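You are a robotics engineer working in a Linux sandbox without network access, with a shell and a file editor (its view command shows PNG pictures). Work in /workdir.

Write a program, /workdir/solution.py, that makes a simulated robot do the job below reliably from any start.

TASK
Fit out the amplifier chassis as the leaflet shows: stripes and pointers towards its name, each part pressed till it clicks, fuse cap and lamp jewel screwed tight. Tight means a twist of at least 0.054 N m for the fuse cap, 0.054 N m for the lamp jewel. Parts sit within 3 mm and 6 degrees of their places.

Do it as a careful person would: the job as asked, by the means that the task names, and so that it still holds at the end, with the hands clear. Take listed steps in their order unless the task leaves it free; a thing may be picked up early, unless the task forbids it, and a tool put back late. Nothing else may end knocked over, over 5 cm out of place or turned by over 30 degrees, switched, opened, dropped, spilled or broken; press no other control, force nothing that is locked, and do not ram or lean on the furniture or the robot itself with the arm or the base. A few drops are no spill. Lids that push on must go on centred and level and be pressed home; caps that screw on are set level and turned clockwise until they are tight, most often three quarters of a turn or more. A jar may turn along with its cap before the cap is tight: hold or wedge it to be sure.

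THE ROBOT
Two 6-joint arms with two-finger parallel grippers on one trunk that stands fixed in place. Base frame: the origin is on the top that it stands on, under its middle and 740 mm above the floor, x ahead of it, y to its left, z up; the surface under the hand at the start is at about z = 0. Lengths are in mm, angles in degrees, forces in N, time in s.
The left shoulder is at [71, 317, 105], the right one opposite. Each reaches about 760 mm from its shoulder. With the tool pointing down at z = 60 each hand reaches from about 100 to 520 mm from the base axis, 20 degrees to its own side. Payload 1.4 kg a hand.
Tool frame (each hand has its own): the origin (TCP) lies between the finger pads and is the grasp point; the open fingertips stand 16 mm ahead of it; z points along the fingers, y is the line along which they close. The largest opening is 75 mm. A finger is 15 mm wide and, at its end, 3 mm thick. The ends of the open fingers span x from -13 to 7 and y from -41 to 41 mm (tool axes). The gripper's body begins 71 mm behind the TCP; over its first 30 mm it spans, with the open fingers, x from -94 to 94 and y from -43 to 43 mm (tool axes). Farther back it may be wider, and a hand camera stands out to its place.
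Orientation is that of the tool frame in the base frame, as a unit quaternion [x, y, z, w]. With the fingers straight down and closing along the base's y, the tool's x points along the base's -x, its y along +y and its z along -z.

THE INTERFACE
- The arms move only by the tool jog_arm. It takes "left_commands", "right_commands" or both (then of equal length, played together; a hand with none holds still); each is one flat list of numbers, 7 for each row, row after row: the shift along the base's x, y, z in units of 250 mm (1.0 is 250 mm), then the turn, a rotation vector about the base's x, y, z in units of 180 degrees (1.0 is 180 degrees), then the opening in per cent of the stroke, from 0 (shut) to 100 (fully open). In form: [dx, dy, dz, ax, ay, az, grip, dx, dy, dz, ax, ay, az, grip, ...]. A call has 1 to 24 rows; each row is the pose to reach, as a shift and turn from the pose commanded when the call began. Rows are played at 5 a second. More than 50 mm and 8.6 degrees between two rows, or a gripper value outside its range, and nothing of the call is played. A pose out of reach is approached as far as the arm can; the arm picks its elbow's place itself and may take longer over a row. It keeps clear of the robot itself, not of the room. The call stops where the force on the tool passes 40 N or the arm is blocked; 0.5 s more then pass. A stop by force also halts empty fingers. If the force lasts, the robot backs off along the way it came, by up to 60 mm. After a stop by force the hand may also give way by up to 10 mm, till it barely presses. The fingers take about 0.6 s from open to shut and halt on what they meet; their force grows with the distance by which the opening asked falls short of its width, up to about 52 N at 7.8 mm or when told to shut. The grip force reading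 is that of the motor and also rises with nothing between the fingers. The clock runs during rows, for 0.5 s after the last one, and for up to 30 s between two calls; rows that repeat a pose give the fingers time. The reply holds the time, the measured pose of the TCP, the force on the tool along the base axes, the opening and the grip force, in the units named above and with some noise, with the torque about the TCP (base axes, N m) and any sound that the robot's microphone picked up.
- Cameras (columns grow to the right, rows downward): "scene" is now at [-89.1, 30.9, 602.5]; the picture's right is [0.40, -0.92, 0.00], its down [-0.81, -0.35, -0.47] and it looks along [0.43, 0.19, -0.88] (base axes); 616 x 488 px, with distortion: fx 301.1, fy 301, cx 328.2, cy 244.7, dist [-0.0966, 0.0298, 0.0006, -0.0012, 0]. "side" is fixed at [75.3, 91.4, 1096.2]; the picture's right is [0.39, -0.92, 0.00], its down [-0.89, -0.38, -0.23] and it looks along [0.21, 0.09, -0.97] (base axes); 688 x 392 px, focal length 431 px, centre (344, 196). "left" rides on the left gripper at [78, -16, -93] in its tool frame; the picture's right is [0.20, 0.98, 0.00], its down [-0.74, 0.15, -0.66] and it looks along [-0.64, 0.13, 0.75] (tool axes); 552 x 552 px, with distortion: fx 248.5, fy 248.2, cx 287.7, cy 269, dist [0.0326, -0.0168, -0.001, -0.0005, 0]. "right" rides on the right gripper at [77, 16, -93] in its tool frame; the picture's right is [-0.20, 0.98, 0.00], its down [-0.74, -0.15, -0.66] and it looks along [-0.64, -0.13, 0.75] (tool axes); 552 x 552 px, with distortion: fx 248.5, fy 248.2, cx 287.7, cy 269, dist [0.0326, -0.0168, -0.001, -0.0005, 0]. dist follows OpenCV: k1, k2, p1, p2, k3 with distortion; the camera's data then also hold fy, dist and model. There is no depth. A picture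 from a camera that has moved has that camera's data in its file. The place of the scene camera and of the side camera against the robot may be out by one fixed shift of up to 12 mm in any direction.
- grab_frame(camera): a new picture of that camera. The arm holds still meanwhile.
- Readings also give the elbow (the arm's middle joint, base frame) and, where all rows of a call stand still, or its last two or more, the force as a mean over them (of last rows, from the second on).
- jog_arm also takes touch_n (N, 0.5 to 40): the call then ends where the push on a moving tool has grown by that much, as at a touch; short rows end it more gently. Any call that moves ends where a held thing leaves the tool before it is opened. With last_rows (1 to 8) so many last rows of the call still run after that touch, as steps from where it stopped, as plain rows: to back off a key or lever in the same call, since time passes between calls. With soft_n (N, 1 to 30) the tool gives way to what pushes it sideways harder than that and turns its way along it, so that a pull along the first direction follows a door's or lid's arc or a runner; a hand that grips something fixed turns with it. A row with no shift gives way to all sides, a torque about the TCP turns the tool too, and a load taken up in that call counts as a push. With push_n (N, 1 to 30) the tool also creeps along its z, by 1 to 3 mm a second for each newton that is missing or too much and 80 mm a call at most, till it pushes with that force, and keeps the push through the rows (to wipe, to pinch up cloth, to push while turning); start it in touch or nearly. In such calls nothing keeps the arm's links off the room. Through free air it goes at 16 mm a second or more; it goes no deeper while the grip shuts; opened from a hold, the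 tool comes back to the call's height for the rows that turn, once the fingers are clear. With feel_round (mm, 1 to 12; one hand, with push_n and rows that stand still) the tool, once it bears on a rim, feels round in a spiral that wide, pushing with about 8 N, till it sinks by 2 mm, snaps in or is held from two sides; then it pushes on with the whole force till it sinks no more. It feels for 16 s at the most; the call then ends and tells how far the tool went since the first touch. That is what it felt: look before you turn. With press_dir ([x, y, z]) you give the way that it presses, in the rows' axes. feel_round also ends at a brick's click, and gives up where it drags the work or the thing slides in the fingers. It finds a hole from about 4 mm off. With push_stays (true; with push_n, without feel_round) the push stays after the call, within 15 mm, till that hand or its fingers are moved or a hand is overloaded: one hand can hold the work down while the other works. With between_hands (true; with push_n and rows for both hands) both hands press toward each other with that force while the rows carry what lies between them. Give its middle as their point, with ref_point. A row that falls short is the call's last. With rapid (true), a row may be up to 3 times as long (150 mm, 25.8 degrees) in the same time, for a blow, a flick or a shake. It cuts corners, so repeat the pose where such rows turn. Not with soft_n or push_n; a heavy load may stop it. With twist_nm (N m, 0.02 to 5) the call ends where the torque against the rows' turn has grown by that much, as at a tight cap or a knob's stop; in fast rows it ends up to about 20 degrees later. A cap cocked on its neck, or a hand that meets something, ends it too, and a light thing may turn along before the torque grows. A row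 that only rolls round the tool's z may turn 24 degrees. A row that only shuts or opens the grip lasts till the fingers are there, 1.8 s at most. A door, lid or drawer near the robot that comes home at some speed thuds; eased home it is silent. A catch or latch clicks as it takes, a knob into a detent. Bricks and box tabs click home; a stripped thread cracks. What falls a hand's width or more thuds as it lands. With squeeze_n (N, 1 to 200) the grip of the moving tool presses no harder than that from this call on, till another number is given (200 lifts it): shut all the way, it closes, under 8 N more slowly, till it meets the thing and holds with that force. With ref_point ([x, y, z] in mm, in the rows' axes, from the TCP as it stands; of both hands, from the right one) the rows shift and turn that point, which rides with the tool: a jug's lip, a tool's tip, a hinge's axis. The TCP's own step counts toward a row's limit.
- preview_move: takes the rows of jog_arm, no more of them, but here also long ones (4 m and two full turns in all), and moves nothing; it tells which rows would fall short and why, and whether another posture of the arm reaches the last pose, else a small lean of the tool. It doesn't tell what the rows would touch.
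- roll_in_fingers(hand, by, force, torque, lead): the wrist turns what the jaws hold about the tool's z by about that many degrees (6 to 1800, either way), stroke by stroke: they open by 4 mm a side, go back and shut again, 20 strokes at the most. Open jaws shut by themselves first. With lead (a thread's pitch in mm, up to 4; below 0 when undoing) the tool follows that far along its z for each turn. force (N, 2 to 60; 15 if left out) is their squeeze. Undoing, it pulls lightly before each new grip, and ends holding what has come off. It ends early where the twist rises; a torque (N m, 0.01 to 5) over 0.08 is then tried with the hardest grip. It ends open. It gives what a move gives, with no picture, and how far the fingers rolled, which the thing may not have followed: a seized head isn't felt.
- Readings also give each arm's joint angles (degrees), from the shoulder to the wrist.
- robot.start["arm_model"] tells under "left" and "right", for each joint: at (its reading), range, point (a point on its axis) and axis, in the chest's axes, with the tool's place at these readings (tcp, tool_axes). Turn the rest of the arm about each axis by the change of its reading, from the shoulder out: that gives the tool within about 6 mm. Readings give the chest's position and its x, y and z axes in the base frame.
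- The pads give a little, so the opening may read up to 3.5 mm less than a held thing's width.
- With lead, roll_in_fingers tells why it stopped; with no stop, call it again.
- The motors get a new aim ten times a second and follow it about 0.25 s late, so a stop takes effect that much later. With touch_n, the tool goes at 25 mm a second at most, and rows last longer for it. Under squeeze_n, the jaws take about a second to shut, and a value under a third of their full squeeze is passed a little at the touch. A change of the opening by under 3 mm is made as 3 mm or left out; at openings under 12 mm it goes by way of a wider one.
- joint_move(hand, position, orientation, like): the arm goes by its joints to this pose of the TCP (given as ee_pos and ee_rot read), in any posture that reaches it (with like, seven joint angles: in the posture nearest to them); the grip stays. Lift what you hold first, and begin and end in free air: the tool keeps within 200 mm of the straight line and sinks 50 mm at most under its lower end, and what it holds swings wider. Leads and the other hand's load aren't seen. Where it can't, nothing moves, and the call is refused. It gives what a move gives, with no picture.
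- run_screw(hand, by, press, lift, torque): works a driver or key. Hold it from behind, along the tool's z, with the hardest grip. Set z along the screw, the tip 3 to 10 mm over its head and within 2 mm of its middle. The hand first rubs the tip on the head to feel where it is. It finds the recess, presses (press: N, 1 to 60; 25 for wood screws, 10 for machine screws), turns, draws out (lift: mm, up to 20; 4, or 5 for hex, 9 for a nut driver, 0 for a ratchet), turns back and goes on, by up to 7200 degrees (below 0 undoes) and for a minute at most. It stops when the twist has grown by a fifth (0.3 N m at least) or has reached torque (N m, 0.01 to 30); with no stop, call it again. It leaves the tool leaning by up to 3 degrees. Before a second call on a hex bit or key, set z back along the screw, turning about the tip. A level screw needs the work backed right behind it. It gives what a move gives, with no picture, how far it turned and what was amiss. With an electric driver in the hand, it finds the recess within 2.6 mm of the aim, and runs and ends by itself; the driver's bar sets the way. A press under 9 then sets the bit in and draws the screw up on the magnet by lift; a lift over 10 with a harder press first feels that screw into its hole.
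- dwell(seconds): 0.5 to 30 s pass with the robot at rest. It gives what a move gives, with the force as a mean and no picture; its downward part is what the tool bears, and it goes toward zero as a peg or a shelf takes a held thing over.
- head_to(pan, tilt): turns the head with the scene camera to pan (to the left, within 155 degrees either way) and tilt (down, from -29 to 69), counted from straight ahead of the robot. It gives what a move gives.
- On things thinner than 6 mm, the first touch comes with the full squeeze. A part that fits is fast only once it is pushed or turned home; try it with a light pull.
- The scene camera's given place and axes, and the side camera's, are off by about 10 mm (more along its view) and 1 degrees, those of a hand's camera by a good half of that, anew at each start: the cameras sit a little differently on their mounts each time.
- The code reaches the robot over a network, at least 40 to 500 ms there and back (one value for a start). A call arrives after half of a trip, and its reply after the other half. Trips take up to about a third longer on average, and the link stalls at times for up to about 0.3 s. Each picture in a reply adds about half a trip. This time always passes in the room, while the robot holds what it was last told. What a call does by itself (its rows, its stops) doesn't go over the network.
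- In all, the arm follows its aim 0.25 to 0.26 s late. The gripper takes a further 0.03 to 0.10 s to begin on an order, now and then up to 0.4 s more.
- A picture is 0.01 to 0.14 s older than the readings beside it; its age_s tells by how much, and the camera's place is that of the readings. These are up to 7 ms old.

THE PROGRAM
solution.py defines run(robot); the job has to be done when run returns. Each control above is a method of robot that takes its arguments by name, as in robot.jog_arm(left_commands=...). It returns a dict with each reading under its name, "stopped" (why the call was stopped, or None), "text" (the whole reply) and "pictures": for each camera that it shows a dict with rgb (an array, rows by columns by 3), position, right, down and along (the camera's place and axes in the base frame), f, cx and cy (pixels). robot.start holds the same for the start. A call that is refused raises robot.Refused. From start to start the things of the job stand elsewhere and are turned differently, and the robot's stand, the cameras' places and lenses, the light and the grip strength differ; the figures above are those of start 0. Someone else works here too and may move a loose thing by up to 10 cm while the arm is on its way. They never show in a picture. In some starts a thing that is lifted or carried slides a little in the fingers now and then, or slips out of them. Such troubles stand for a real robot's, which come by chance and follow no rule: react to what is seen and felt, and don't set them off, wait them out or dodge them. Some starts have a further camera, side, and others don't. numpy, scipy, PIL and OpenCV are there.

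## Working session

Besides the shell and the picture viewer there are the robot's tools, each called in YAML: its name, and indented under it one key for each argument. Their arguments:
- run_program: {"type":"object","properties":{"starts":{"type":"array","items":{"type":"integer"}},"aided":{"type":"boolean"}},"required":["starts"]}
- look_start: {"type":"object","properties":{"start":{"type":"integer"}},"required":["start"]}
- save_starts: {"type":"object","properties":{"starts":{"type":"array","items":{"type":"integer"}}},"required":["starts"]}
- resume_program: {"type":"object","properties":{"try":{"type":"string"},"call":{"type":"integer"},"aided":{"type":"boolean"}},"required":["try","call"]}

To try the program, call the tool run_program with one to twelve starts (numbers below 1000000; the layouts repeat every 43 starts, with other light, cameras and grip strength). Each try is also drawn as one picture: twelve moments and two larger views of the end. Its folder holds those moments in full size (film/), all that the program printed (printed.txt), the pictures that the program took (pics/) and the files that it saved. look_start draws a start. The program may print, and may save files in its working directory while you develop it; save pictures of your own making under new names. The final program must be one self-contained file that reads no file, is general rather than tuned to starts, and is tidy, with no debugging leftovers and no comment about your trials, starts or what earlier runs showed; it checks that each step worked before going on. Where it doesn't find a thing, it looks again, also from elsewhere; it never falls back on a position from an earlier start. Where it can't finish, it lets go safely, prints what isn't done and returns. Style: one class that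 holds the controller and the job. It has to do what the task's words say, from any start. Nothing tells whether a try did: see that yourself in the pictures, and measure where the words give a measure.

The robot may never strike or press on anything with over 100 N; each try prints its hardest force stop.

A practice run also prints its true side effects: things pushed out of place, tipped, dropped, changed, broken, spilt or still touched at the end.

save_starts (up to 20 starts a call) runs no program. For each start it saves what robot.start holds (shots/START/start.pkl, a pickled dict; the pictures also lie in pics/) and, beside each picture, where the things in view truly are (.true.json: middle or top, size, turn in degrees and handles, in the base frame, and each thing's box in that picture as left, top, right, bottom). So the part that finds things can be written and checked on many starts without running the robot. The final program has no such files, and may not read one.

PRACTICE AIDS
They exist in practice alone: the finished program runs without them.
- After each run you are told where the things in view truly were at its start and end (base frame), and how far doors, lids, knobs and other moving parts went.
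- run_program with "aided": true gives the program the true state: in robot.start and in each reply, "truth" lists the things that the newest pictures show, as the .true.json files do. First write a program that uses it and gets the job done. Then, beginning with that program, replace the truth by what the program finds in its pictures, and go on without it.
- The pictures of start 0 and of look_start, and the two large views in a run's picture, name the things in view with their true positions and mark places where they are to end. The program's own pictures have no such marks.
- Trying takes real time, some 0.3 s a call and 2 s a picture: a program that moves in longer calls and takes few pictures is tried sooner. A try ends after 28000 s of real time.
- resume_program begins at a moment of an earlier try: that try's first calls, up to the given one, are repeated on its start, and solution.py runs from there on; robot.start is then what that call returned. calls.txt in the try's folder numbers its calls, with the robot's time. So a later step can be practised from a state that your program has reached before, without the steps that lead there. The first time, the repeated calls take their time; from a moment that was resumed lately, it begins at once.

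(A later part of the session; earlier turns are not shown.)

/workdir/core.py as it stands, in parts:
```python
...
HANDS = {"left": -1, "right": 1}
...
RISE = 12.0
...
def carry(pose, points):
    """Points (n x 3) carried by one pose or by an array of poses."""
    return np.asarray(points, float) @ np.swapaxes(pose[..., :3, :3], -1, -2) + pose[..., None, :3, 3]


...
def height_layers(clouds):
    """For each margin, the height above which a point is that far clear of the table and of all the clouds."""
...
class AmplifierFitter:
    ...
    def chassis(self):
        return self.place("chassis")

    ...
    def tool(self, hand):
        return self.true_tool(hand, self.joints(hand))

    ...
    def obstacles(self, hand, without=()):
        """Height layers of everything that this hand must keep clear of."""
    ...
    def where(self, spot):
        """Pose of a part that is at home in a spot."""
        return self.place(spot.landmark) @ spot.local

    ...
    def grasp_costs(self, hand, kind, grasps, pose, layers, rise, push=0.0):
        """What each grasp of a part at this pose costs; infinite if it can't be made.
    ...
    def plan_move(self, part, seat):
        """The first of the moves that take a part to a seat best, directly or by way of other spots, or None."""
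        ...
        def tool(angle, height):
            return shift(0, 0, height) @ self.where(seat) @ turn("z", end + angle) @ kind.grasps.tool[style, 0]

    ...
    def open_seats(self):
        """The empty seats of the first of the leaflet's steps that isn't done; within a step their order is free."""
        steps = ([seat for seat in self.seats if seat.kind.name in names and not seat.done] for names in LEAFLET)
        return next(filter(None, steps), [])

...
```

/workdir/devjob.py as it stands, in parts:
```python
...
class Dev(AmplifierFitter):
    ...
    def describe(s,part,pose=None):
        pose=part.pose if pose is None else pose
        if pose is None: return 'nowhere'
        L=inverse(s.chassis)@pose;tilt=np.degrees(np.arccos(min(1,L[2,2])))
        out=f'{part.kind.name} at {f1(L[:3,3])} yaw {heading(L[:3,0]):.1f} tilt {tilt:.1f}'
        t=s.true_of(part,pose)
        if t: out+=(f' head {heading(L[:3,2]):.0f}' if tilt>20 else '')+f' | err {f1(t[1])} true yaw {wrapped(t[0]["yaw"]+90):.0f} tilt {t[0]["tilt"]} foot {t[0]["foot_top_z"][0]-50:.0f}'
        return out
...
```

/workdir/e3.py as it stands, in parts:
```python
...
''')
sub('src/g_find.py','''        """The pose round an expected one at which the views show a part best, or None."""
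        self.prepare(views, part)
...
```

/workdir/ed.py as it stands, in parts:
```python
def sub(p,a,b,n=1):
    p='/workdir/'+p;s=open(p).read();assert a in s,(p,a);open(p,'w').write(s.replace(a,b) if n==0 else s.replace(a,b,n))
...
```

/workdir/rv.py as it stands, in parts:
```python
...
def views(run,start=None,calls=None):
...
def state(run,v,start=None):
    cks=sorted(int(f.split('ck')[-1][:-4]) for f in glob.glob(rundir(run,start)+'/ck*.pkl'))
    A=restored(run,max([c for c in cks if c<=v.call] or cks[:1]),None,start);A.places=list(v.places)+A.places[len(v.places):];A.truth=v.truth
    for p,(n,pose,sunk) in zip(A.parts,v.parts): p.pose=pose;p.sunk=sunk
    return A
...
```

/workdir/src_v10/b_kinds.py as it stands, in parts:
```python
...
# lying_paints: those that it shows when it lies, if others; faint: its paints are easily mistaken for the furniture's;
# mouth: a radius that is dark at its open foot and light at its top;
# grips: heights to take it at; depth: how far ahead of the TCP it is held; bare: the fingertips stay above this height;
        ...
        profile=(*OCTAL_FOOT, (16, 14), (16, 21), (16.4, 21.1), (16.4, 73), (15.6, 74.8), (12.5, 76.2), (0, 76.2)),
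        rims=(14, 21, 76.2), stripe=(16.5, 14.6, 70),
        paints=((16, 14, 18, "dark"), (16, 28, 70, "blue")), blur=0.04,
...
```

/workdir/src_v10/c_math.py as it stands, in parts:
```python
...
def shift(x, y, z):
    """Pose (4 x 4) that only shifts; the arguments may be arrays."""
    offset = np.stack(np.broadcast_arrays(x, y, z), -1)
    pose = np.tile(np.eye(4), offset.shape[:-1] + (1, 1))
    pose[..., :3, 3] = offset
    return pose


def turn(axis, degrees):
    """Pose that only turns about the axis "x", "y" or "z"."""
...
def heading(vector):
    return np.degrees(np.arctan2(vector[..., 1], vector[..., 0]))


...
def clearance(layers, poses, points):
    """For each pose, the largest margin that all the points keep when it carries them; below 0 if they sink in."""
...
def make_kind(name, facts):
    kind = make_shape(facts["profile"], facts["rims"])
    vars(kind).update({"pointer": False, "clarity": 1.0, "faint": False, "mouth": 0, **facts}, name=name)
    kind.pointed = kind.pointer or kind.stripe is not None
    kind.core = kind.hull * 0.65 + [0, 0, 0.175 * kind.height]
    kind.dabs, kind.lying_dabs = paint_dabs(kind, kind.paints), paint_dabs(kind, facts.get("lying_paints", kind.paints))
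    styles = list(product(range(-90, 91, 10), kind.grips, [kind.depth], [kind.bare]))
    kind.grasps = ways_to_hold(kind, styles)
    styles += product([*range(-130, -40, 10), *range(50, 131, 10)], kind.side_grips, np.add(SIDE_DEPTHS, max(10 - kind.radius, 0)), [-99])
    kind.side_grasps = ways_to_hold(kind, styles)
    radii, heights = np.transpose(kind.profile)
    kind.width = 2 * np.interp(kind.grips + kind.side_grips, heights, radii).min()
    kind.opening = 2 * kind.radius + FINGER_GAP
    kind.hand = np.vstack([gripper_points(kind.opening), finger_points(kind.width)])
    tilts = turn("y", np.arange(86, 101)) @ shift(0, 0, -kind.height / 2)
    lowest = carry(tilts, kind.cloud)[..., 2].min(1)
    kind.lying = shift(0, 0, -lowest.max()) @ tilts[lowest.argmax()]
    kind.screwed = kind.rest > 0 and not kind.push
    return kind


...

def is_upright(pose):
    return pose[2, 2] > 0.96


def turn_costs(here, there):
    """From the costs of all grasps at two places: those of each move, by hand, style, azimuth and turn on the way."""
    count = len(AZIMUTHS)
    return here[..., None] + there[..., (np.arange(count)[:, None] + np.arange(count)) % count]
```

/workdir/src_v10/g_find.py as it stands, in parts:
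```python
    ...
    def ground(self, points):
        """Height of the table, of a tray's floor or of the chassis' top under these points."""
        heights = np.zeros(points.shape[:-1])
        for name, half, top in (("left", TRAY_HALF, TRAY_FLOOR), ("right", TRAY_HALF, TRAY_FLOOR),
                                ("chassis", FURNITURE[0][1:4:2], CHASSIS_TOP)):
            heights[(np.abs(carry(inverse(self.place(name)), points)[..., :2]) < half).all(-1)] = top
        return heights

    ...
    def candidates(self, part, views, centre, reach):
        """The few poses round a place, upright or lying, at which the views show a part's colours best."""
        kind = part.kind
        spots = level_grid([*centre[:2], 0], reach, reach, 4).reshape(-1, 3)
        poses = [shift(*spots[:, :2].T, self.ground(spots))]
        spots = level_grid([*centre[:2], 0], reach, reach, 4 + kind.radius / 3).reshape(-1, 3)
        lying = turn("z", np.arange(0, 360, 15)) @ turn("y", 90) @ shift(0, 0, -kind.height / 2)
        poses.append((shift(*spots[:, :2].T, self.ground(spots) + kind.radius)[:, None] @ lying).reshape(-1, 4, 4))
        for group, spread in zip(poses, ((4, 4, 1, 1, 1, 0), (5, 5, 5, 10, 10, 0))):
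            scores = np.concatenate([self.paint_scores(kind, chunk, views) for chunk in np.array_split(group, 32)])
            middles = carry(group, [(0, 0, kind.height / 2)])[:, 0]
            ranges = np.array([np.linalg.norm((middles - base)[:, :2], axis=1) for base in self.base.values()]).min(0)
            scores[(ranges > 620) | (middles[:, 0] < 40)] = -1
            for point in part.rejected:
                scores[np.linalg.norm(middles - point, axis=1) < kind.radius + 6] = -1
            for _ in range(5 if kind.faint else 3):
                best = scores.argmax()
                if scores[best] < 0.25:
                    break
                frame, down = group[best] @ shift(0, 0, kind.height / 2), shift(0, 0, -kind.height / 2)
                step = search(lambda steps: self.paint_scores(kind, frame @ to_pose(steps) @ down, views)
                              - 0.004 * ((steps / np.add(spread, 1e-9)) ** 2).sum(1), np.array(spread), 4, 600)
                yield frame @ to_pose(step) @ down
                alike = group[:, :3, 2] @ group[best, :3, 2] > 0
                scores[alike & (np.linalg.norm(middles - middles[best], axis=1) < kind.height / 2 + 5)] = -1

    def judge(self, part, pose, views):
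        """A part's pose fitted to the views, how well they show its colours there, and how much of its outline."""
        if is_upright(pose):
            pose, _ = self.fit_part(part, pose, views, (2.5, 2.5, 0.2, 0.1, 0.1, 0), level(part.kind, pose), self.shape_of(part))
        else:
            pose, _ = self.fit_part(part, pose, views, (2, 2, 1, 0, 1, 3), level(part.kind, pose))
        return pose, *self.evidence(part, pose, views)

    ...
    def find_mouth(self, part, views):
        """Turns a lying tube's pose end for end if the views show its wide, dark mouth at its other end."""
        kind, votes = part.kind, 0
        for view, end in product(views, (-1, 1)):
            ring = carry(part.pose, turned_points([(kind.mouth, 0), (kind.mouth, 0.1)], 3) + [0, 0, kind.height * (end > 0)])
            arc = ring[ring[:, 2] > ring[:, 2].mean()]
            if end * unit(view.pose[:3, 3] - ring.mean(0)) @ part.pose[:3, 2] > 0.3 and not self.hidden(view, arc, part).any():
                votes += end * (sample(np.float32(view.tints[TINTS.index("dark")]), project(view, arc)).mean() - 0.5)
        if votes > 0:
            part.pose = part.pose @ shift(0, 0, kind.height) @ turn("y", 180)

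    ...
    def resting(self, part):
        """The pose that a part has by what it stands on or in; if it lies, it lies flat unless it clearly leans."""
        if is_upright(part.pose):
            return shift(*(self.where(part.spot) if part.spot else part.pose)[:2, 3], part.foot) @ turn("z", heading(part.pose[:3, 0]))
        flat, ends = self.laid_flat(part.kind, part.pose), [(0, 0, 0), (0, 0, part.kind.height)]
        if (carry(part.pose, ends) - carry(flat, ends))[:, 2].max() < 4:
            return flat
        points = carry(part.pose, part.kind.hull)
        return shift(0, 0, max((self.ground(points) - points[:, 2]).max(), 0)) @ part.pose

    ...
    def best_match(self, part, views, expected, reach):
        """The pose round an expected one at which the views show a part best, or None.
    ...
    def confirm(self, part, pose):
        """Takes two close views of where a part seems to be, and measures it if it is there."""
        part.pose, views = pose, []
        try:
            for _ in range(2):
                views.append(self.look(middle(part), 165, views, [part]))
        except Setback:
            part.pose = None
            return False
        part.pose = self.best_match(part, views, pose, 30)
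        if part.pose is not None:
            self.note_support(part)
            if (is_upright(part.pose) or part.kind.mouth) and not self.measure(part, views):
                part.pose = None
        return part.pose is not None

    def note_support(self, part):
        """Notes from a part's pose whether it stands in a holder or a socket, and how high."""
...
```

```bash
cd /workdir; awk 'NR>=399 && NR<=430' src/c_math.py; awk 'NR>=486' src/c_math.py; cat devjob.py; cat res.sh full.sh; grep -l "held thing left" runs/0[4-7]*/printed.txt runs/0[4-7]*/log.txt 2>/dev/null | sed 's#/[a-z.]*$##' | sort -u
```

```text
def paint_dabs(kind, paints):
    """Where a kind's colours show and where not: towards the eye, aside, height, tint, share of the score."""
    radii, heights = np.transpose(kind.profile)
    dabs = []
    for radius, low, high, tint in paints:
        levels = np.linspace(low, high, 2 + int((high - low) / 14))
        share = 0.5 / len(levels) / len(paints)
        for z, side in product(levels, (-1, 1)):
            beside = np.interp(z, heights, radii) + 7
            dabs.append((0.85 * radius, side * 0.5 * radius, z, TINTS.index(tint), share))
            dabs.append((0, side * beside, min(z, kind.height - 4), TINTS.index(tint), -share / 2))
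    return np.array(dabs, np.float32)


def ways_to_hold(kind, styles):
    """The tool's poses in a part's frame, by style (tilt, height and depth of the grip, lowest fingertip) and azimuth."""
    tilt, grip, depth, bare = np.transpose(styles)
    tools = shift(0, 0, grip) @ turn("y", 180 - tilt) @ shift(1.5, 0, -depth)
    tips = carry(tools, [(-5, 0, 16), (5.5, 0, 16), (-17, 0, 1)])[..., 2].min(1)
    palm = carry(tools, spread_along(PALM, 5))
    beside = np.linalg.norm(palm[..., :2], axis=-1) > kind.radius + 6
    usable = (tips >= bare) & (beside | (np.abs(palm[..., 2] - kind.height / 2) > kind.height / 2 + 6)).all(1)
    cosine, sine = np.abs(np.cos(np.radians(tilt))) + 1e-3, np.abs(np.sin(np.radians(tilt))) + 1e-3
    lengthwise = np.where(np.abs(tilt) < 90, kind.height - tips, grip + 16) + 14
    retreat = np.minimum(lengthwise / cosine, (kind.radius + 30 - depth * sine) / sine)
    cost = (np.minimum(np.abs(tilt), 70) / 45) ** 2 + (depth - kind.depth).clip(0) ** 3 / 400
    tools = turn("z", AZIMUTHS) @ tools[usable, None]
    eyes = carry(tools, [(78, 0, -93)])[..., 0, :]
    blind = np.interp(np.abs(heading(-eyes)) + (np.linalg.norm(eyes[..., :2], axis=-1) < 45) * 90, (20, 50), (0, 1))
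    return SimpleNamespace(tool=tools, retreat=retreat[usable], tilt=tilt[usable], cost=cost[usable], blind=blind)




def turn_costs(here, there):
    """From the costs of all grasps at two places: those of each move, by hand, style, azimuth and turn on the way."""
    count = len(AZIMUTHS)
    return here[..., None] + there[..., (np.arange(count)[:, None] + np.arange(count)) % count]

"""development subclass: logs, compares with the truth, writes checkpoints"""
import sys; sys.path.insert(0,'/workdir')
from core import *
import core,pickle,time,traceback,os,glob
np.set_printoptions(precision=1,suppress=True,linewidth=200)
HT=dict(zip(KINDS,(74,88,98,58,64,32,20,25,20)))
class Proxy:
    def __init__(s,robot,n=0): s.r=robot;s.n=n;s.start=robot.start;s.Refused=robot.Refused
    def __getattr__(s,k):
        f=getattr(s.r,k)
        def call(**a):
            s.n+=1
            return f(**a)
        return call
def f1(a): return '['+' '.join(f'{x:.1f}' for x in np.ravel(a))+']'
class Dev(AmplifierFitter):
    SKIP=('robot','reply','log','file','t0','truth','stop_after')
    def __init__(s,robot,n=0):
        s.setup();super().__init__(Proxy(robot,n))
    def setup(s):
        s.log=[];s.t0=time.process_time();s.truth=None;s.file=open('log.txt','w',buffering=1);s.stop_after=None
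    def say(s,*a): print(f'{s.robot.n:4d} {s.reply["time_s"]:5.0f}s',*a,file=s.file)
    def grab(s,camera):
        r=s.robot.grab_frame(camera=camera);v=s.make_view(r['pictures'][camera]);v.truth=s.truth=r.get('truth');v.camera=camera;v.call=s.robot.n
        return v
    def locate(s,part,views=()):
        s.say('LOCATE',part.kind.name,f1(carry(inverse(s.chassis),[part.lost_at[-1][:3,3]])));super().locate(part,views)
    def best_match(s,part,*a):
        r=super().best_match(part,*a);s.say('  match',s.describe(part,r) if r is not None else None);return r
    def steady_view(s,h):
        v=super().steady_view(h);s.keep(v);return v
    def keep(s,v):
        w={k:x for k,x in vars(v).items() if k not in('gradients','grey','rgb','free','tints','open')}
        w['places']=list(s.places);w['parts']=[(p.kind.name,p.pose,getattr(p,'sunk',0)) for p in s.parts];s.log.append(w)
    def W(s):
        c=s.chassis[:3,3];return s.chassis@shift(-(290 if c[0]<315 else 340),-round(c[1]/50)*50,-50)
    def true_of(s,part,pose=None):
        pose=part.pose if pose is None else pose
        ts=[t for t in s.truth or () if t['name']==part.kind.name]
        if not ts or pose is None: return None
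        c=carry(pose,[(0,0,HT[part.kind.name]/2)])[0]
        t=min(ts,key=lambda t:np.linalg.norm(carry(s.W(),[t['centre']])[0]-c))
        return t,c-carry(s.W(),[t['centre']])[0]
    def describe(s,part,pose=None):
        pose=part.pose if pose is None else pose
        if pose is None: return 'nowhere'
        L=inverse(s.chassis)@pose;tilt=np.degrees(np.arccos(min(1,L[2,2])))
        out=f'{part.kind.name} at {f1(L[:3,3])} yaw {heading(L[:3,0]):.1f} tilt {tilt:.1f}'
        t=s.true_of(part,pose)
        if t: out+=(f' head {heading(L[:3,2]):.0f}' if tilt>20 else '')+f' | err {f1(t[1])} true yaw {wrapped(t[0]["yaw"]+90):.0f} tilt {t[0]["tilt"]} foot {t[0]["foot_top_z"][0]-50:.0f}'
        return out
    def play(s,h,joints,**o):
        try: super().play(h,joints,**o)
        finally:
            if getattr(s,'gaps',None) is not None: s.gaps.append((s.read[h]-s.links(h,np.array(joints)[-1])[-1])[:3,3])
            for l in s.reply['text'].split('\n'):
                if 'heard' in l or 'slid' in l or 'left the' in l: s.say('   !',l[:150])
    def settle(s,hand,*a):
        s.gaps=[]
        try: super().settle(hand,*a)
        finally:
            if len(s.gaps)>2: s.say('  settle',*map(f1,s.gaps),'q',f1(s.joints(hand)))
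            s.gaps=None
    def judge(s,part,pose,views):
        r=super().judge(part,pose,views);s.last_sure='%.2f %.2f'%r[1:];return r
    def measure(s,part,views,*a):
        ok=super().measure(part,views,*a);s.say('  measure',ok,s.last_sure,s.describe(part),'known' if part.turn_known else '','marks',views[-1].marks,'wob',f1(to_step(views[-1].wobble)));return ok
    def measure_held(s,hand,view,striped):
        p=s.held[hand];g=p.in_hand
        try: super().measure_held(hand,view,striped)
        finally: s.say('  held',s.describe(p),'sup %.2f %.2f apart %.1f'%s.dbg[:3],'SLID '+f1(to_step(inverse(g)@p.in_hand)) if np.abs((g-p.in_hand)[:3,3]).max()>0.1 else '','marks',view.marks,'wob',f1(to_step(view.wobble)))
    def plan_move(s,part,seat):
        t=time.process_time();m=super().plan_move(part,seat)
        if m:
            g=m.grasp;s.say(' plan',part.kind.name,f1((inverse(s.chassis)@part.pose)[:3,3]),f'{m.hand} cost {m.cost:.1f} tilt {np.degrees(np.arccos(-g[2,2])):.0f} az {heading(g[:3,1])-90:.0f} h {g[2,3]:.0f} yaw {m.yaw}','final' if m.spot.final else 'via '+f1((inverse(s.chassis)@s.where(m.spot))[:3,3]),f'{time.process_time()-t:.1f}s')
        else: s.say(' plan',part.kind.name,'NONE',f'{time.process_time()-t:.1f}s')
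        return m
    def pick(s,m):
        s.say('PICK',m.hand,s.describe(m.part));super().pick(m);s.say('  opening',s.reply[m.hand+'_opening'])
    def put(s,hand,spot,yaw,retreat):
        p=s.held[hand];d=getattr(s,'drops',{}).get(p.kind.name)
        if getattr(s,'fails',{}).get(p.kind.name):
            s.fails[p.kind.name]-=1;raise Setback('failed on purpose')
        if d:
            n=d.pop(0);goal=s.joints_for(hand,shift(0,0,spot.sunk+24)@s.where(spot)@turn('z',yaw)@inverse(p.in_hand))
            rows=s.spaced(hand,np.vstack([s.aimed_joints(hand),s.route(hand,goal,s.obstacles(hand))]),35)[:n]
            s.play(hand,rows);s.say('DROP',p.kind.name,f1((inverse(s.chassis)@s.tool(hand)@p.in_hand)[:3,3]))
            try: s.set_opening(hand,p.kind.opening)
            finally: s.opening[hand]=0;s.set_opening(hand,0)
            raise Setback('dropped on purpose')
        s.say('PUT',f1((inverse(s.chassis)@s.where(spot))[:3,3]),f'yaw {yaw:.0f}');super().put(hand,spot,yaw,retreat)
    def give_up(s,hand,layers):
        s.say('GIVE UP',s.held[hand].kind.name);super().give_up(hand,layers);s.say('  gave up at',f1((inverse(s.chassis)@s.tool(hand))[:3,3]))
    def lower(s,hand,tool,top,bottom):
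        r=super().lower(hand,tool,top,bottom);s.say('  lower',f1(s.foot_gap(hand,s.held[hand],tool)),'F',f1(s.reply[hand+'_contact_force']));return r
    def feel_height(s,hand,spot,tool):
        r=super().feel_height(hand,spot,tool);s.say('  felt %.1f'%(r-tool[2,3]));return r
    def foot_gap(s,hand,part,tool):
        r=super().foot_gap(hand,part,tool)
        if sys._getframe(1).f_code.co_name=='press': s.say('    gap',f1(r),'F',f1(s.reply[hand+'_contact_force']))
        return r
    def press(s,hand,part,tool):
        if getattr(s,'weak',0) and s.held[hand] and part.kind.holder is None: return False
        r=super().press(hand,part,tool);s.say('  press',r,f1(super().foot_gap(hand,part,tool)));return r
    def straighten(s,hand,tool):
        a=(s.tool(hand)-tool)[:2,3];n=s.robot.n;super().straighten(hand,tool);s.say('  lean',f1(a),'' if n==s.robot.n else f'STRAIGHTENED {s.robot.n-n} '+f1((s.tool(hand)-tool)[:2,3]))
    def sight_goal(s,hand,spot,yaw):
        s.dbg_holder=None;r=super().sight_goal(hand,spot,yaw)
        if s.dbg_holder is not None: s.say('  holder %.2f'%s.dbg_holder,spot.landmark)
        return r
    def set_opening(s,h,o,**k):
        if o>0 and sys._getframe(1).f_code.co_name=='screw': s.say('   stroke',f1(np.array(sys._getframe(1).f_locals.get('moments',[]))*100),'z',f1((inverse(s.chassis)@s.tool(h))[:3,3]),'open',s.reply[h+'_opening'])
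        return super().set_opening(h,o,**k)
    def advance(s,seats):
        seat=seats[0]
        pickle.dump({k:x for k,x in vars(s).items() if k not in s.SKIP},open(f'ck{s.robot.n}.pkl','wb'))
        s.say('=== seat',next(k for k,x in enumerate(s.seats) if x is seat),seat.kind.name,f'cpu {time.process_time()-s.t0:.0f}','MB',__import__('resource').getrusage(0).ru_maxrss>>10)
        if s.stop_after is not None and s.seats[s.stop_after].done: raise SystemExit
        try: super().advance(seats)
        except Exception as e:
            if not isinstance(e,Setback): s.say('CRASH',traceback.format_exc());print('CRASH')
            s.say('SETBACK',e);s.count=getattr(s,'count',0)+1+4*('to be found' in str(e))
            if s.count>getattr(s,'most',8): raise SystemExit
            raise
    def go(s,what):
        try: what()
        except SystemExit: s.say('exit')
        except Exception: s.say(traceback.format_exc());print(traceback.format_exc()[-600:])
        finally:
            s.say('done',sum(x.done for x in s.seats),f'cpu {time.process_time()-s.t0:.0f}');print('done',sum(x.done for x in s.seats))
            pickle.dump(s.log,open('views.pkl','wb'))
def rundir(run,start=None): return sorted(glob.glob(f'/workdir/runs/{run:03d}_start{"*" if start is None else start}'))[0]
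def restored(run,call,robot=None,start=None):
    A=Dev.__new__(Dev);A.setup();vars(A).update(pickle.load(open(f'{rundir(run,start)}/ck{call}.pkl','rb')))
    for n,k in A.kinds.items(): vars(k).update(vars(make_kind(n,KINDS[n])))
    A.doubt=getattr(A,'doubt',0);A.trim=getattr(A,'trim',{h:np.zeros(6) for h in HANDS});A.clicked=False
    for p in A.parts:
        p.inspected=getattr(p,'inspected',False);p.missed=getattr(p,'missed',False);p.trusted=getattr(p,'trusted',False);p.lay=getattr(p,'lay',False);p.rejected=getattr(p,'rejected',[]);p.tried=getattr(p,'tried',[]);p.shaky=getattr(p,'shaky',p.lay)
        if not hasattr(p,'lost_at'): p.lost_at=[] if getattr(p,'last',None) is None or p.pose is not None else [p.last]
    for h in A.holders+A.seats:
        if h.fixture: h.fixture.sunk=0
    if robot: A.robot=Proxy(robot,call);A.reply=robot.start
    else: A.robot=SimpleNamespace(n=call);A.reply={'time_s':0};A.file=sys.stdout
    return A
#!/bin/bash
# res.sh run call [start] [python statements]
cat > /workdir/solution.py <<F
import sys; sys.path.insert(0,'/workdir')
from devjob import *
def run(robot):
    A=restored($((10#$1)),$2,robot,${3:-None});A.count=0
    ${4:-pass}
    A.go(A.fit_out)
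F
#!/bin/bash
cat > /workdir/solution.py <<F
import sys; sys.path.insert(0,'/workdir')
from devjob import *
def run(robot):
    A=Dev(robot)
    ${1:-pass}
    A.go(A.work)
F
runs/046_start97
runs/053_start120
runs/068_start1000
runs/068_start1091
runs/069_start1000
runs/070_start1040
```

```bash
cd /workdir; for d in runs/0[3-6]*; do [ -f $d/log.txt ] || continue; awk -v d=$d '/PICK/{n++; p=$0; sub(/ at .*/,"",p); sub(/.*PICK /,"",p)} /held thing left/ && /!/ {print d, "OUT pick", n, p, $2} /slipped out/{print d,"slipped",n,p,$2} /SLID/{s=$0; sub(/.*SLID /,"",s); sub(/ marks.*/,"",s); print d,"slid",n,p,$2,s}' $d/log.txt; done | awk '$2!="slid" || 1' | sed 's#runs/##' | grep -v " slid " ; for d in runs/06[0-9]*; do [ -f $d/log.txt ] || continue; awk -v d=$d '/PICK/{n++; p=$0; sub(/ at .*/,"",p); sub(/.*PICK /,"",p)} /SLID/{s=$0; sub(/.*SLID /,"",s); sub(/ marks.*/,"",s); print d,"slid",n,p,$2,s}' $d/log.txt; done | sed 's#runs/##' | head -50
```

```text
033_start10 OUT pick 6 left power valve 598s
033_start16 OUT pick 2 left filter capacitor 268s
038_start10 OUT pick 5 left power valve 490s
046_start97 OUT pick 4 left filter capacitor 411s
053_start120 OUT pick 9 left rectifier valve 981s
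068_start1000 OUT pick 1 left filter capacitor 204s
068_start1000 OUT pick 7 left filter capacitor 1080s
068_start1091 OUT pick 1 left filter capacitor 194s
069_start1000 OUT pick 3 left filter capacitor 709s
060_start124 slid 8 left control knob 1923s [-0.0 0.4 -4.7 0.1 -0.0 0.2]
062_start124 slid 2 left glass fuse 1046s [-5.4 -0.0 -2.1 -0.1 12.4 0.0]
068_start1000 slid 3 left filter capacitor 350s [-6.0 1.1 -1.6 0.8 4.2 -0.0]
068_start1016 slid 6 left power valve 692s [-1.7 -0.4 -12.0 -0.1 0.7 0.0]
069_start1000 slid 2 left filter capacitor 625s [0.1 1.0 2.3 0.5 0.1 0.0]
```

```bash
cd /workdir; cat ed.py; cat > e5.py <<'EOF'
from ed import *
sub('src/c_math.py','''def is_upright(pose):
    return pose[2, 2] > 0.96
''','''def is_upright(pose):
    return pose[2, 2] > 0.96


def is_standing(kind, pose):
    """Whether a part with this pose stands, on its foot or on its head."""
    return is_upright(pose) or kind.flat_top and pose[2, 2] < -0.96
''')
sub('src/c_math.py','"faint": False, "mouth": 0, **facts}','"faint": False, "mouth": 0, "flat_top": False, **facts}')
sub('src/b_kinds.py','''# mouth: a radius that is dark at its open foot and light at its top;''','''# mouth: a radius that is dark at its open foot and light at its top; flat_top: it may land on its head;''')
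sub('src/b_kinds.py','''rims=(14, 21, 76.2), stripe=(16.5, 14.6, 70),''','''rims=(14, 21, 76.2), stripe=(16.5, 14.6, 70), flat_top=True,''')
sub('src/g_find.py','''        poses = [shift(*spots[:, :2].T, self.ground(spots))]
''','''        poses = [shift(*spots[:, :2].T, self.ground(spots))]
        poses += [poses[0] @ kind.flip] if kind.flat_top else []
''')
sub('src/g_find.py','''        for group, spread in zip(poses, ((4, 4, 1, 1, 1, 0), (5, 5, 5, 10, 10, 0))):
''','''        for group in poses:
            spread = np.array((4, 4, 1, 1, 1, 0) if is_standing(kind, group[0]) else (5, 5, 5, 10, 10, 0))
''')
sub('src/g_find.py','''((steps / np.add(spread, 1e-9)) ** 2).sum(1), np.array(spread), 4, 600)''','''((steps / (spread + 1e-9)) ** 2).sum(1), spread, 4, 600)''')
sub('src/g_find.py','''upright or lying, at which''','''standing or lying, at which''')
sub('src/g_find.py','''        if is_upright(pose):
            pose, _ = self.fit_part''','''        if is_standing(part.kind, pose):
            pose, _ = self.fit_part''')
sub('src/g_find.py','''        if is_upright(part.pose):
            return shift(*(self.where(part.spot) if part.spot else part.pose)[:2, 3], part.foot) @ turn("z", heading(part.pose[:3, 0]))
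''','''        if is_standing(part.kind, part.pose):
            pose = shift(*(self.where(part.spot) if part.spot else part.pose)[:2, 3], part.foot) @ turn("z", heading(part.pose[:3, 0]))
            return pose if is_upright(part.pose) else pose @ part.kind.flip
''')
sub('src/g_find.py','''part.pose @ shift(0, 0, kind.height) @ turn("y", 180)''','''part.pose @ kind.flip''')
sub('src/g_find.py','''            if is_upright(part.pose):
                part.pose, paint''','''            if is_standing(part.kind, part.pose):
                part.pose, paint''')
sub('src/g_find.py','''if (is_upright(part.pose) or part.kind.mouth)''','''if (is_standing(part.kind, part.pose) or part.kind.mouth)''')
sub('src/c_math.py','''    kind.screwed =''','''    kind.flip = shift(0, 0, kind.height) @ turn("x", 180)
    kind.screwed =''')
EOF
python3 e5.py; python3 build.py; cat > t71.py <<'EOF'
from rv import *
vs=views(69,1000,[306,310]);print([v.call for v in vs]);A=state(69,vs[-1],1000)
p=[p for p in A.parts if p.pose is None][0]
ip=A.is_possible
def poss(part,layers,ig):
    r=ip(part,layers,ig);print(r,A.describe(part),A.last_sure,clearance(layers,part.pose,part.kind.core));return r
A.is_possible=poss
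p.lost_at=p.lost_at or [A.chassis@shift(123.8,234.2,142)]
import time;t=time.time()
p.pose=A.best_match(p,vs,p.lost_at[-1],280);print(time.time()-t)
A.note_support(p)
A.held={h:None for h in HANDS}
m=A.plan_move(p,A.open_seats()[0])
print(__import__('resource').getrusage(0).ru_maxrss>>10)
EOF
python3 t71.py; ls runs/069_start1000/ck*
```

```text
def sub(p,a,b,n=1):
    p='/workdir/'+p;s=open(p).read();assert a in s,(p,a);open(p,'w').write(s.replace(a,b) if n==0 else s.replace(a,b,n))
def between(p,a,b,new):
    p='/workdir/'+p;s=open(p).read();i=s.index(a);j=s.index(b,i) if b else len(s);open(p,'w').write(s[:i]+new+s[j:])
[306, 310]
True filter capacitor at [160.5 204.2 26.2] yaw 0.3 tilt 180.0 head -40 | err [0.5 0.1 2.2] true yaw -35 tilt 180 foot -50 0.46 0.49 10.0
 302     0s   match filter capacitor at [160.5 204.2 26.2] yaw 0.3 tilt 180.0 head -40 | err [0.5 0.1 2.2] true yaw -35 tilt 180 foot -50
5.61933159828186
 302     0s  plan filter capacitor NONE 0.4s
242
runs/069_start1000/ck191.pkl
runs/069_start1000/ck243.pkl
runs/069_start1000/ck266.pkl
runs/069_start1000/ck302.pkl
runs/069_start1000/ck365.pkl
```

```bash
cd /workdir; cat > t72.py <<'EOF'
from rv import *
vs=views(69,1000,[306,310]);A=state(69,vs[-1],1000)
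p=[p for p in A.parts if p.pose is None][0]
k=p.kind
A.held={h:None for h in HANDS};A.doubt=0
for q in A.parts[:8]: print(A.describe(q))
for xy in [(160,204),(130,204),(100,190),(-130,200),(40,480),(-140,0),(0,300),(120,450)]:
    pt=carry(A.chassis,[(*xy,0)]);p.pose=shift(*pt[0,:2],A.ground(pt)[0])@k.flip;A.note_support(p)
    layers=A.obstacles('left',[p])
    c=A.grasp_costs('left',k,k.side_grasps,p.pose,layers,RISE)
    e=A.grasp_costs('left',k,k.side_grasps,p.pose,height_layers([np.array([[0,0,0.]])]),RISE)
    print(xy,np.isfinite(c).sum(),c.min(),np.isfinite(e).sum(),sorted(set(k.side_grasps.tilt[np.isfinite(e).any(1)])))
    if np.isfinite(c).any(): A.plan_move(p,A.open_seats()[0])
print(sorted(set(zip(k.side_grasps.tilt,np.round(k.side_grasps.tool[:,0,2,3])))))
EOF
python3 t72.py; cat src/b_const.py
```

```text
filter capacitor at [72.0 -30.9 0.0] yaw 0.0 tilt 0.0 | err [0.0 0.1 0.0] true yaw 0 tilt 0 foot 0
nowhere
power valve at [78.3 231.1 -42.9] yaw -12.1 tilt 0.1 | err [-1.7 0.1 0.1] true yaw -7 tilt 0 foot -43
power valve at [78.5 310.9 -43.0] yaw -6.2 tilt 0.2 | err [33.1 -44.3 29.0] true yaw -63 tilt 94 foot -52
rectifier valve at [90.0 369.6 -30.1] yaw -67.1 tilt 85.9 head -67 | err [-2.0 -0.5 -0.6] true yaw -71 tilt 86 foot -57
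preamp valve at [-75.7 231.4 -40.8] yaw 14.9 tilt 0.1 | err [-0.7 -0.5 0.2] true yaw 8 tilt 0 foot -41
preamp valve at [-75.4 311.4 -41.0] yaw 14.9 tilt 0.0 | err [-0.4 -0.6 0.0] true yaw -11 tilt 0 foot -41
preamp valve at [-75.3 391.6 -41.0] yaw 29.9 tilt 0.0 | err [-0.3 -0.4 0.0] true yaw 9 tilt 0 foot -41
(160, 204) 1 16.562669275147258 142 [np.float64(-130.0), np.float64(-120.0), np.float64(130.0)]
 302     0s  plan filter capacitor [160.0 204.0 26.2] left cost 65.8 tilt 130 az -180 h 21 yaw 0 via [-128.1 269.8 -28.6] 2.5s
(130, 204) 0 inf 160 [np.float64(-130.0), np.float64(-120.0), np.float64(120.0), np.float64(130.0)]
(100, 190) 0 inf 172 [np.float64(-130.0), np.float64(-120.0), np.float64(120.0), np.float64(130.0)]
(-130, 200) 38 4.887163164523792 158 [np.float64(-130.0), np.float64(-120.0), np.float64(130.0)]
 302     0s  plan filter capacitor [-130.0 200.0 26.2] left cost 43.0 tilt 120 az -180 h 25 yaw 0 via [-170.2 108.1 -33.6] 3.1s
(40, 480) 36 5.002071392998156 124 [np.float64(-130.0), np.float64(-120.0), np.float64(130.0)]
 302     0s  plan filter capacitor [40.0 480.0 26.2] left cost 53.4 tilt 130 az 10 h 21 yaw 350 via [-118.1 479.8 -33.6] 2.8s
(-140, 0) 0 inf 64 [np.float64(130.0)]
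(0, 300) 25 4.599092118160874 172 [np.float64(-130.0), np.float64(-120.0), np.float64(120.0), np.float64(130.0)]
 302     0s  plan filter capacitor [0.0 300.0 31.2] left cost 55.3 tilt 130 az 10 h 18 yaw 350 via [-159.8 261.9 -33.6] 2.6s
(120, 450) 26 5.615264529758477 110 [np.float64(-130.0), np.float64(-120.0), np.float64(130.0)]
 302     0s  plan filter capacitor [120.0 450.0 26.2] left cost 59.5 tilt 120 az -160 h 23 yaw 0 via [-43.1 528.9 -33.6] 2.8s
[(np.float64(-130.0), np.float64(21.0)), (np.float64(-130.0), np.float64(24.0)), (np.float64(-130.0), np.float64(33.0)), (np.float64(-130.0), np.float64(36.0)), (np.float64(-130.0), np.float64(46.0)), (np.float64(-130.0), np.float64(49.0)), (np.float64(-130.0), np.float64(60.0)), (np.float64(-130.0), np.float64(63.0)), (np.float64(-120.0), np.float64(23.0)), (np.float64(-120.0), np.float64(25.0)), (np.float64(-120.0), np.float64(35.0)), (np.float64(-120.0), np.float64(37.0)), (np.float64(-120.0), np.float64(48.0)), (np.float64(-120.0), np.float64(50.0)), (np.float64(-120.0), np.float64(62.0)), (np.float64(-120.0), np.float64(64.0)), (np.float64(-110.0), np.float64(24.0)), (np.float64(-110.0), np.float64(26.0)), (np.float64(-110.0), np.float64(36.0)), (np.float64(-110.0), np.float64(38.0)), (np.float64(-110.0), np.float64(49.0)), (np.float64(-110.0), np.float64(51.0)), (np.float64(-110.0), np.float64(63.0)), (np.float64(-110.0), np.float64(65.0)), (np.float64(-100.0), np.float64(26.0)), (np.float64(-100.0), np.float64(27.0)), (np.float64(-100.0), np.float64(38.0)), (np.float64(-100.0), np.float64(39.0)), (np.float64(-100.0), np.float64(51.0)), (np.float64(-100.0), np.float64(52.0)), (np.float64(-100.0), np.float64(65.0)), (np.float64(-100.0), np.float64(66.0)), (np.float64(-90.0), np.float64(28.0)), (np.float64(-90.0), np.float64(29.0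)), (np.float64(-90.0), np.float64(38.0)), (np.float64(-90.0), np.float64(40.0)), (np.float64(-90.0), np.float64(52.0)), (np.float64(-90.0), np.float64(54.0)), (np.float64(-90.0), np.float64(66.0)), (np.float64(-90.0), np.float64(68.0)), (np.float64(-80.0), np.float64(30.0)), (np.float64(-80.0), np.float64(38.0)), (np.float64(-80.0), np.float64(42.0)), (np.float64(-80.0), np.float64(51.0)), (np.float64(-80.0), np.float64(55.0)), (np.float64(-80.0), np.float64(65.0)), (np.float64(-80.0), np.float64(69.0)), (np.float64(-70.0), np.float64(31.0)), (np.float64(-70.0), np.float64(32.0)), (np.float64(-70.0), np.float64(38.0)), (np.float64(-70.0), np.float64(43.0)), (np.float64(-70.0), np.float64(44.0)), (np.float64(-70.0), np.float64(51.0)), (np.float64(-70.0), np.float64(56.0)), (np.float64(-70.0), np.float64(57.0)), (np.float64(-70.0), np.float64(65.0)), (np.float64(-70.0), np.float64(70.0)), (np.float64(-70.0), np.float64(71.0)), (np.float64(-60.0), np.float64(32.0)), (np.float64(-60.0), np.float64(34.0)), (np.float64(-60.0), np.float64(38.0)), (np.float64(-60.0), np.float64(44.0)), (np.float64(-60.0), np.float64(46.0)), (np.float64(-60.0), np.float64(51.0)), (np.float64(-60.0), np.float64(57.0)), (np.float64(-60.0), np.float64(59.0)), (np.float64(-60.0), np.float64(65.0)), (np.float64(-60.0), np.float64(71.0)), (np.float64(-60.0), np.float64(73.0)), (np.float64(-50.0), np.float64(33.0)), (np.float64(-50.0), np.float64(36.0)), (np.float64(-50.0), np.float64(38.0)), (np.float64(-50.0), np.float64(45.0)), (np.float64(-50.0), np.float64(48.0)), (np.float64(-50.0), np.float64(51.0)), (np.float64(-50.0), np.float64(58.0)), (np.float64(-50.0), np.float64(61.0)), (np.float64(-50.0), np.float64(65.0)), (np.float64(-50.0), np.float64(72.0)), (np.float64(-50.0), np.float64(75.0)), (np.float64(-40.0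), np.float64(38.0)), (np.float64(-40.0), np.float64(51.0)), (np.float64(-40.0), np.float64(65.0)), (np.float64(-30.0), np.float64(38.0)), (np.float64(-30.0), np.float64(51.0)), (np.float64(-30.0), np.float64(65.0)), (np.float64(-20.0), np.float64(38.0)), (np.float64(-20.0), np.float64(51.0)), (np.float64(-20.0), np.float64(65.0)), (np.float64(-10.0), np.float64(37.0)), (np.float64(-10.0), np.float64(50.0)), (np.float64(-10.0), np.float64(64.0)), (np.float64(0.0), np.float64(37.0)), (np.float64(0.0), np.float64(50.0)), (np.float64(0.0), np.float64(64.0)), (np.float64(10.0), np.float64(37.0)), (np.float64(10.0), np.float64(50.0)), (np.float64(10.0), np.float64(64.0)), (np.float64(20.0), np.float64(36.0)), (np.float64(20.0), np.float64(49.0)), (np.float64(20.0), np.float64(63.0)), (np.float64(30.0), np.float64(36.0)), (np.float64(30.0), np.float64(49.0)), (np.float64(30.0), np.float64(63.0)), (np.float64(40.0), np.float64(36.0)), (np.float64(40.0), np.float64(49.0)), (np.float64(40.0), np.float64(63.0)), (np.float64(50.0), np.float64(30.0)), (np.float64(50.0), np.float64(33.0)), (np.float64(50.0), np.float64(36.0)), (np.float64(50.0), np.float64(42.0)), (np.float64(50.0), np.float64(45.0)), (np.float64(50.0), np.float64(49.0)), (np.float64(50.0), np.float64(55.0)), (np.float64(50.0), np.float64(58.0)), (np.float64(50.0), np.float64(63.0)), (np.float64(50.0), np.float64(69.0)), (np.float64(50.0), np.float64(72.0)), (np.float64(60.0), np.float64(29.0)), (np.float64(60.0), np.float64(31.0)), (np.float64(60.0), np.float64(36.0)), (np.float64(60.0), np.float64(41.0)), (np.float64(60.0), np.float64(43.0)), (np.float64(60.0), np.float64(49.0)), (np.float64(60.0), np.float64(54.0)), (np.float64(60.0), np.float64(56.0)), (np.float64(60.0), np.float64(63.0)), (np.float64(60.0), np.float64(68.0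)), (np.float64(60.0), np.float64(70.0)), (np.float64(70.0), np.float64(28.0)), (np.float64(70.0), np.float64(30.0)), (np.float64(70.0), np.float64(36.0)), (np.float64(70.0), np.float64(40.0)), (np.float64(70.0), np.float64(42.0)), (np.float64(70.0), np.float64(49.0)), (np.float64(70.0), np.float64(53.0)), (np.float64(70.0), np.float64(55.0)), (np.float64(70.0), np.float64(63.0)), (np.float64(70.0), np.float64(67.0)), (np.float64(70.0), np.float64(69.0)), (np.float64(80.0), np.float64(27.0)), (np.float64(80.0), np.float64(28.0)), (np.float64(80.0), np.float64(36.0)), (np.float64(80.0), np.float64(39.0)), (np.float64(80.0), np.float64(40.0)), (np.float64(80.0), np.float64(49.0)), (np.float64(80.0), np.float64(52.0)), (np.float64(80.0), np.float64(53.0)), (np.float64(80.0), np.float64(63.0)), (np.float64(80.0), np.float64(66.0)), (np.float64(80.0), np.float64(67.0)), (np.float64(90.0), np.float64(26.0)), (np.float64(90.0), np.float64(36.0)), (np.float64(90.0), np.float64(38.0)), (np.float64(90.0), np.float64(48.0)), (np.float64(90.0), np.float64(50.0)), (np.float64(90.0), np.float64(62.0)), (np.float64(90.0), np.float64(64.0)), (np.float64(100.0), np.float64(24.0)), (np.float64(100.0), np.float64(36.0)), (np.float64(100.0), np.float64(49.0)), (np.float64(100.0), np.float64(63.0)), (np.float64(110.0), np.float64(22.0)), (np.float64(110.0), np.float64(23.0)), (np.float64(110.0), np.float64(34.0)), (np.float64(110.0), np.float64(35.0)), (np.float64(110.0), np.float64(47.0)), (np.float64(110.0), np.float64(48.0)), (np.float64(110.0), np.float64(61.0)), (np.float64(110.0), np.float64(62.0)), (np.float64(120.0), np.float64(20.0)), (np.float64(120.0), np.float64(22.0)), (np.float64(120.0), np.float64(32.0)), (np.float64(120.0), np.float64(34.0)), (np.float64(120.0), np.float64(45.0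)), (np.float64(120.0), np.float64(47.0)), (np.float64(120.0), np.float64(59.0)), (np.float64(120.0), np.float64(61.0)), (np.float64(130.0), np.float64(18.0)), (np.float64(130.0), np.float64(21.0)), (np.float64(130.0), np.float64(30.0)), (np.float64(130.0), np.float64(33.0)), (np.float64(130.0), np.float64(43.0)), (np.float64(130.0), np.float64(46.0)), (np.float64(130.0), np.float64(57.0)), (np.float64(130.0), np.float64(60.0))]
# ---------------------------------------------------------------- the robot (mm, degrees)

OPEN = 75.0
TCP_OFFSET = (44.0, 0.0, 166.3)
# Calibration of an arm: six joint offsets, the step from the camera's nominal tool frame to the
# true one, how far joints 2 to 5 sag for each metre of lever that the hand's weight has, the base's step.
CALIBRATION_MEAN = np.array([0.0] * 12 + [0.9, 0.9, 5.4, 3.3] + [0.0, 0.0, 0.0, 0.0, -0.8])
CALIBRATION_SPREAD = np.array([2.0] * 6 + [5.0] * 3 + [0.6] * 3 + [0.5, 0.6, 1.5, 1.5] + [12.0] * 3 + [0.5, 0.6])
# What the calibration leaves unexplained at the TCP, mostly play in the joints.
WOBBLE = np.array([0.6, 0.6, 0.4, 0.2, 0.2, 0.2])
# A fading shake of all joints leaves them in the middle of their friction.
SHAKE = np.outer([0.6, 0.6, -0.5, -0.5, 0.4, 0.4, -0.3, -0.3, 0.2, 0.2, -0.1, -0.1, 0, 0], [1, 1, -1, 1, 1, 1])
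# A slight wobble of all joints lets a part that is being lowered find its socket.
DITHER = np.array([0.3, 0.3, -0.4, 0.7, 0.6, 0.4])
# How far each joint gives way (degrees for each N m).
GIVE = np.degrees(1 / np.array([80, 80, 80, 10, 10, 10]))
# Outline of the finger on the camera's side and of the other one: tool x, depth behind the pad, tool z.
FINGER_OUTLINES = (
    np.array([(-53.4, 2.5, -37.9), (-17.5, 0, 1), (-4.9, 0, 15.2), (5.4, 0, 15), (5, 2.9, 16.8),
              (5.3, 7.8, -11.2), (5.1, 25, -51.9)]),
    np.array([(-53.9, 2.4, -37.5), (-18.1, 0, 2), (-5.6, 0, 16), (4.6, 0, 16.1), (5.6, 2.4, 16),
              (5.6, 7.3, -11.2), (5.5, 22.6, -47.8), (4.2, 24.4, -59.8)]))
FINGER_ROOT = np.array([(6, 0, -17), (6, 4, -63), (6, 27, -63), (-62, 3, -57)])
# Cuts through a finger: tool z, its far edge's x, its thickness at the near and at the far edge.
FINGER_CUTS = np.array([(16, -5, 3, 3), (2, -18, 6, 4), (-14, -30, 9, 6), (-26, -42, 14, 9), (-38, -57, 20, 14),
                        (-45, -76, 23, 20), (-48, -94, 25, 24), (-62, -94, 27, 25)])
# The fingers' rail, the camera's boom, the camera and the wrist: from and to along tool x, y and z.
HAND_BOXES = ((-94, 8, -43, 43, -80, -56), (-16, 60, -22, 22, -108, -88), (60, 96, -34, 34, -112, -72),
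              (-125, 37, -81, 81, -195, -137))
PALM = ((-94, 0, -56), (8, 0, -56), (8, 0, -88), (60, 0, -88), (60, 0, -72), (96, 0, -72))
# The plate under an arm: from and to along x and y.
BASE_PLATE = (-45, 45, -110, 110)
AZIMUTHS = np.arange(0, 360, 10)
FINGER_GAP = 12.0
PARKED = np.array([-70.0, -15.0, 95.0, 70.0, 90.0, 0.0])

# ---------------------------------------------------------------- the map of heights

MAP_CORNER = np.array([-300.0, -1000.0])
MAP_CELL = 2.0
MAP_SHAPE = (650, 1000)
MARGINS = np.array([0, 2, 4, 6, 10, 14, 20, 28])

# ---------------------------------------------------------------- the chassis (origin: middle of its top)

CHASSIS_TOP = 50.0
MARK_PITCH = 0.5
# Pin holes of a socket: radius of their ring, radius of a hole, their angles.
PIN_RINGS = {"octal": (8.73, 1.3, 22.5 + 45 * np.arange(8)), "noval": (5.95, 1.0, 36 * np.arange(-4, 5))}
# Names and sockets that a camera finds its place by: what, where, width, height.
MARKS = (
    ("FILTER", (43.0, 31.27, 0), 30.7, 6.6), ("FILTER", (43.0, -30.7, 0), 30.7, 6.6),
    ("RECT", (-28.92, 107.6, 0), 23.6, 6.3), ("POWER", (-28.83, 40.05, 0), 31.2, 6.2),
    ("POWER", (-28.83, -27.9, 0), 31.2, 6.2), ("FUSE 2A", (-24.85, -83.02, 0), 31.0, 5.6),
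    ("PILOT", (-36.9, -128.2, 0), 25.6, 6.4), ("PRE 1", (-91.03, 122.76, 0), 25.8, 6.5),
    ("PRE 2", (-90.87, 70.04, 0), 25.4, 6.5), ("PRE 3", (-90.9, 17.9, 0), 25.0, 6.4),
    ("GAIN", (-90.9, -31.7, 0), 21.2, 6.2), ("TONE", (-90.85, -77.45, 0), 23.8, 6.4),
    ("LEVEL", (-90.87, -123.9, 0), 29.0, 6.6),
    *(("octal", (x, y, 14), 22, 21) for x, y in ((72, 31), (72, -31), (0, 108), (0, 40), (0, -28))),
    *(("noval", (-70, y, 11), 17, 16) for y in (122, 70, 18)))

# The chassis' box and transformers, the trays and the bin beside them: from and to along x and y, top.
FURNITURE = ((-109, 109, -148, 148, 0), (42, 102, 72, 142, 56), (42, 102, -142, -72, 56), (-170, 160, -760, -462, 25))
TRAY_HALF = (129.8, 135.1)
TRAY_OFFSET = 310.0
TRAY_FLOOR = 5.0
TRAY_RIM = 12.7
TRAY_EDGE = 2.0
# The chassis' colour in units of the trays' grey.
CHASSIS_SHADE = 0.83
# Sockets and holders: radius and height.
FIXTURES = {"octal": (17.4, 13.3), "noval": (11, 11), "ring": (9, 12.3), "post": (6.8, 20), "lamp": (6.5, 17),
            "shaft": (3, 15)}
```

```bash
cd /workdir; cat > e5.py <<'EOF'
from ed import *
sub('src/c_math.py','''    styles += product([*range(-130, -40, 10), *range(50, 131, 10)], kind.side_grips,''','''    slants = np.arange(50, 150 if kind.flat_top else 140, 10)
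    styles += product([*-slants[::-1], *slants], kind.side_grips,''')
EOF
python3 e5.py; python3 build.py; sed -i '$d' t72.py; python3 t72.py | tail -n +9 | sed 's/np.float64//g' | cut -c1-170; ./res.sh 69 302 1000 "A.most=14;A.stop_after=4"
```

```text
(160, 204) 6 9.341728060079735 268 [(-140.0), (-130.0), (-120.0), (130.0), (140.0)]
 302     0s  plan filter capacitor [160.0 204.0 26.2] left cost 65.8 tilt 130 az -180 h 21 yaw 0 via [-128.1 269.8 -28.6] 2.6s
(130, 204) 6 8.011830248324216 302 [(-140.0), (-130.0), (-120.0), (120.0), (130.0), (140.0)]
 302     0s  plan filter capacitor NONE 7.2s
(100, 190) 0 inf 328 [(-140.0), (-130.0), (-120.0), (120.0), (130.0), (140.0)]
(-130, 200) 99 4.790107126782209 344 [(-140.0), (-130.0), (-120.0), (130.0), (140.0)]
 302     0s  plan filter capacitor [-130.0 200.0 26.2] left cost 43.0 tilt 120 az -180 h 25 yaw 0 via [-170.2 108.1 -33.6] 3.2s
(40, 480) 97 4.515321650997518 220 [(-140.0), (-130.0), (-120.0), (130.0), (140.0)]
 302     0s  plan filter capacitor [40.0 480.0 26.2] left cost 53.4 tilt 130 az 10 h 21 yaw 350 via [-118.1 479.8 -33.6] 2.9s
(-140, 0) 1 18.111288494347534 208 [(-140.0), (130.0), (140.0)]
 302     0s  plan filter capacitor NONE 10.8s
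(0, 300) 88 4.575489668013547 332 [(-140.0), (-130.0), (-120.0), (120.0), (130.0), (140.0)]
 302     0s  plan filter capacitor [0.0 300.0 31.2] left cost 55.3 tilt 130 az 10 h 18 yaw 350 via [-159.8 261.9 -33.6] 2.7s
(120, 450) 64 4.614946110589392 182 [(-140.0), (-130.0), (-120.0), (130.0), (140.0)]
 302     0s  plan filter capacitor [120.0 450.0 26.2] left cost 59.5 tilt 120 az -160 h 23 yaw 0 via [-43.1 528.9 -33.6] 2.9s
```

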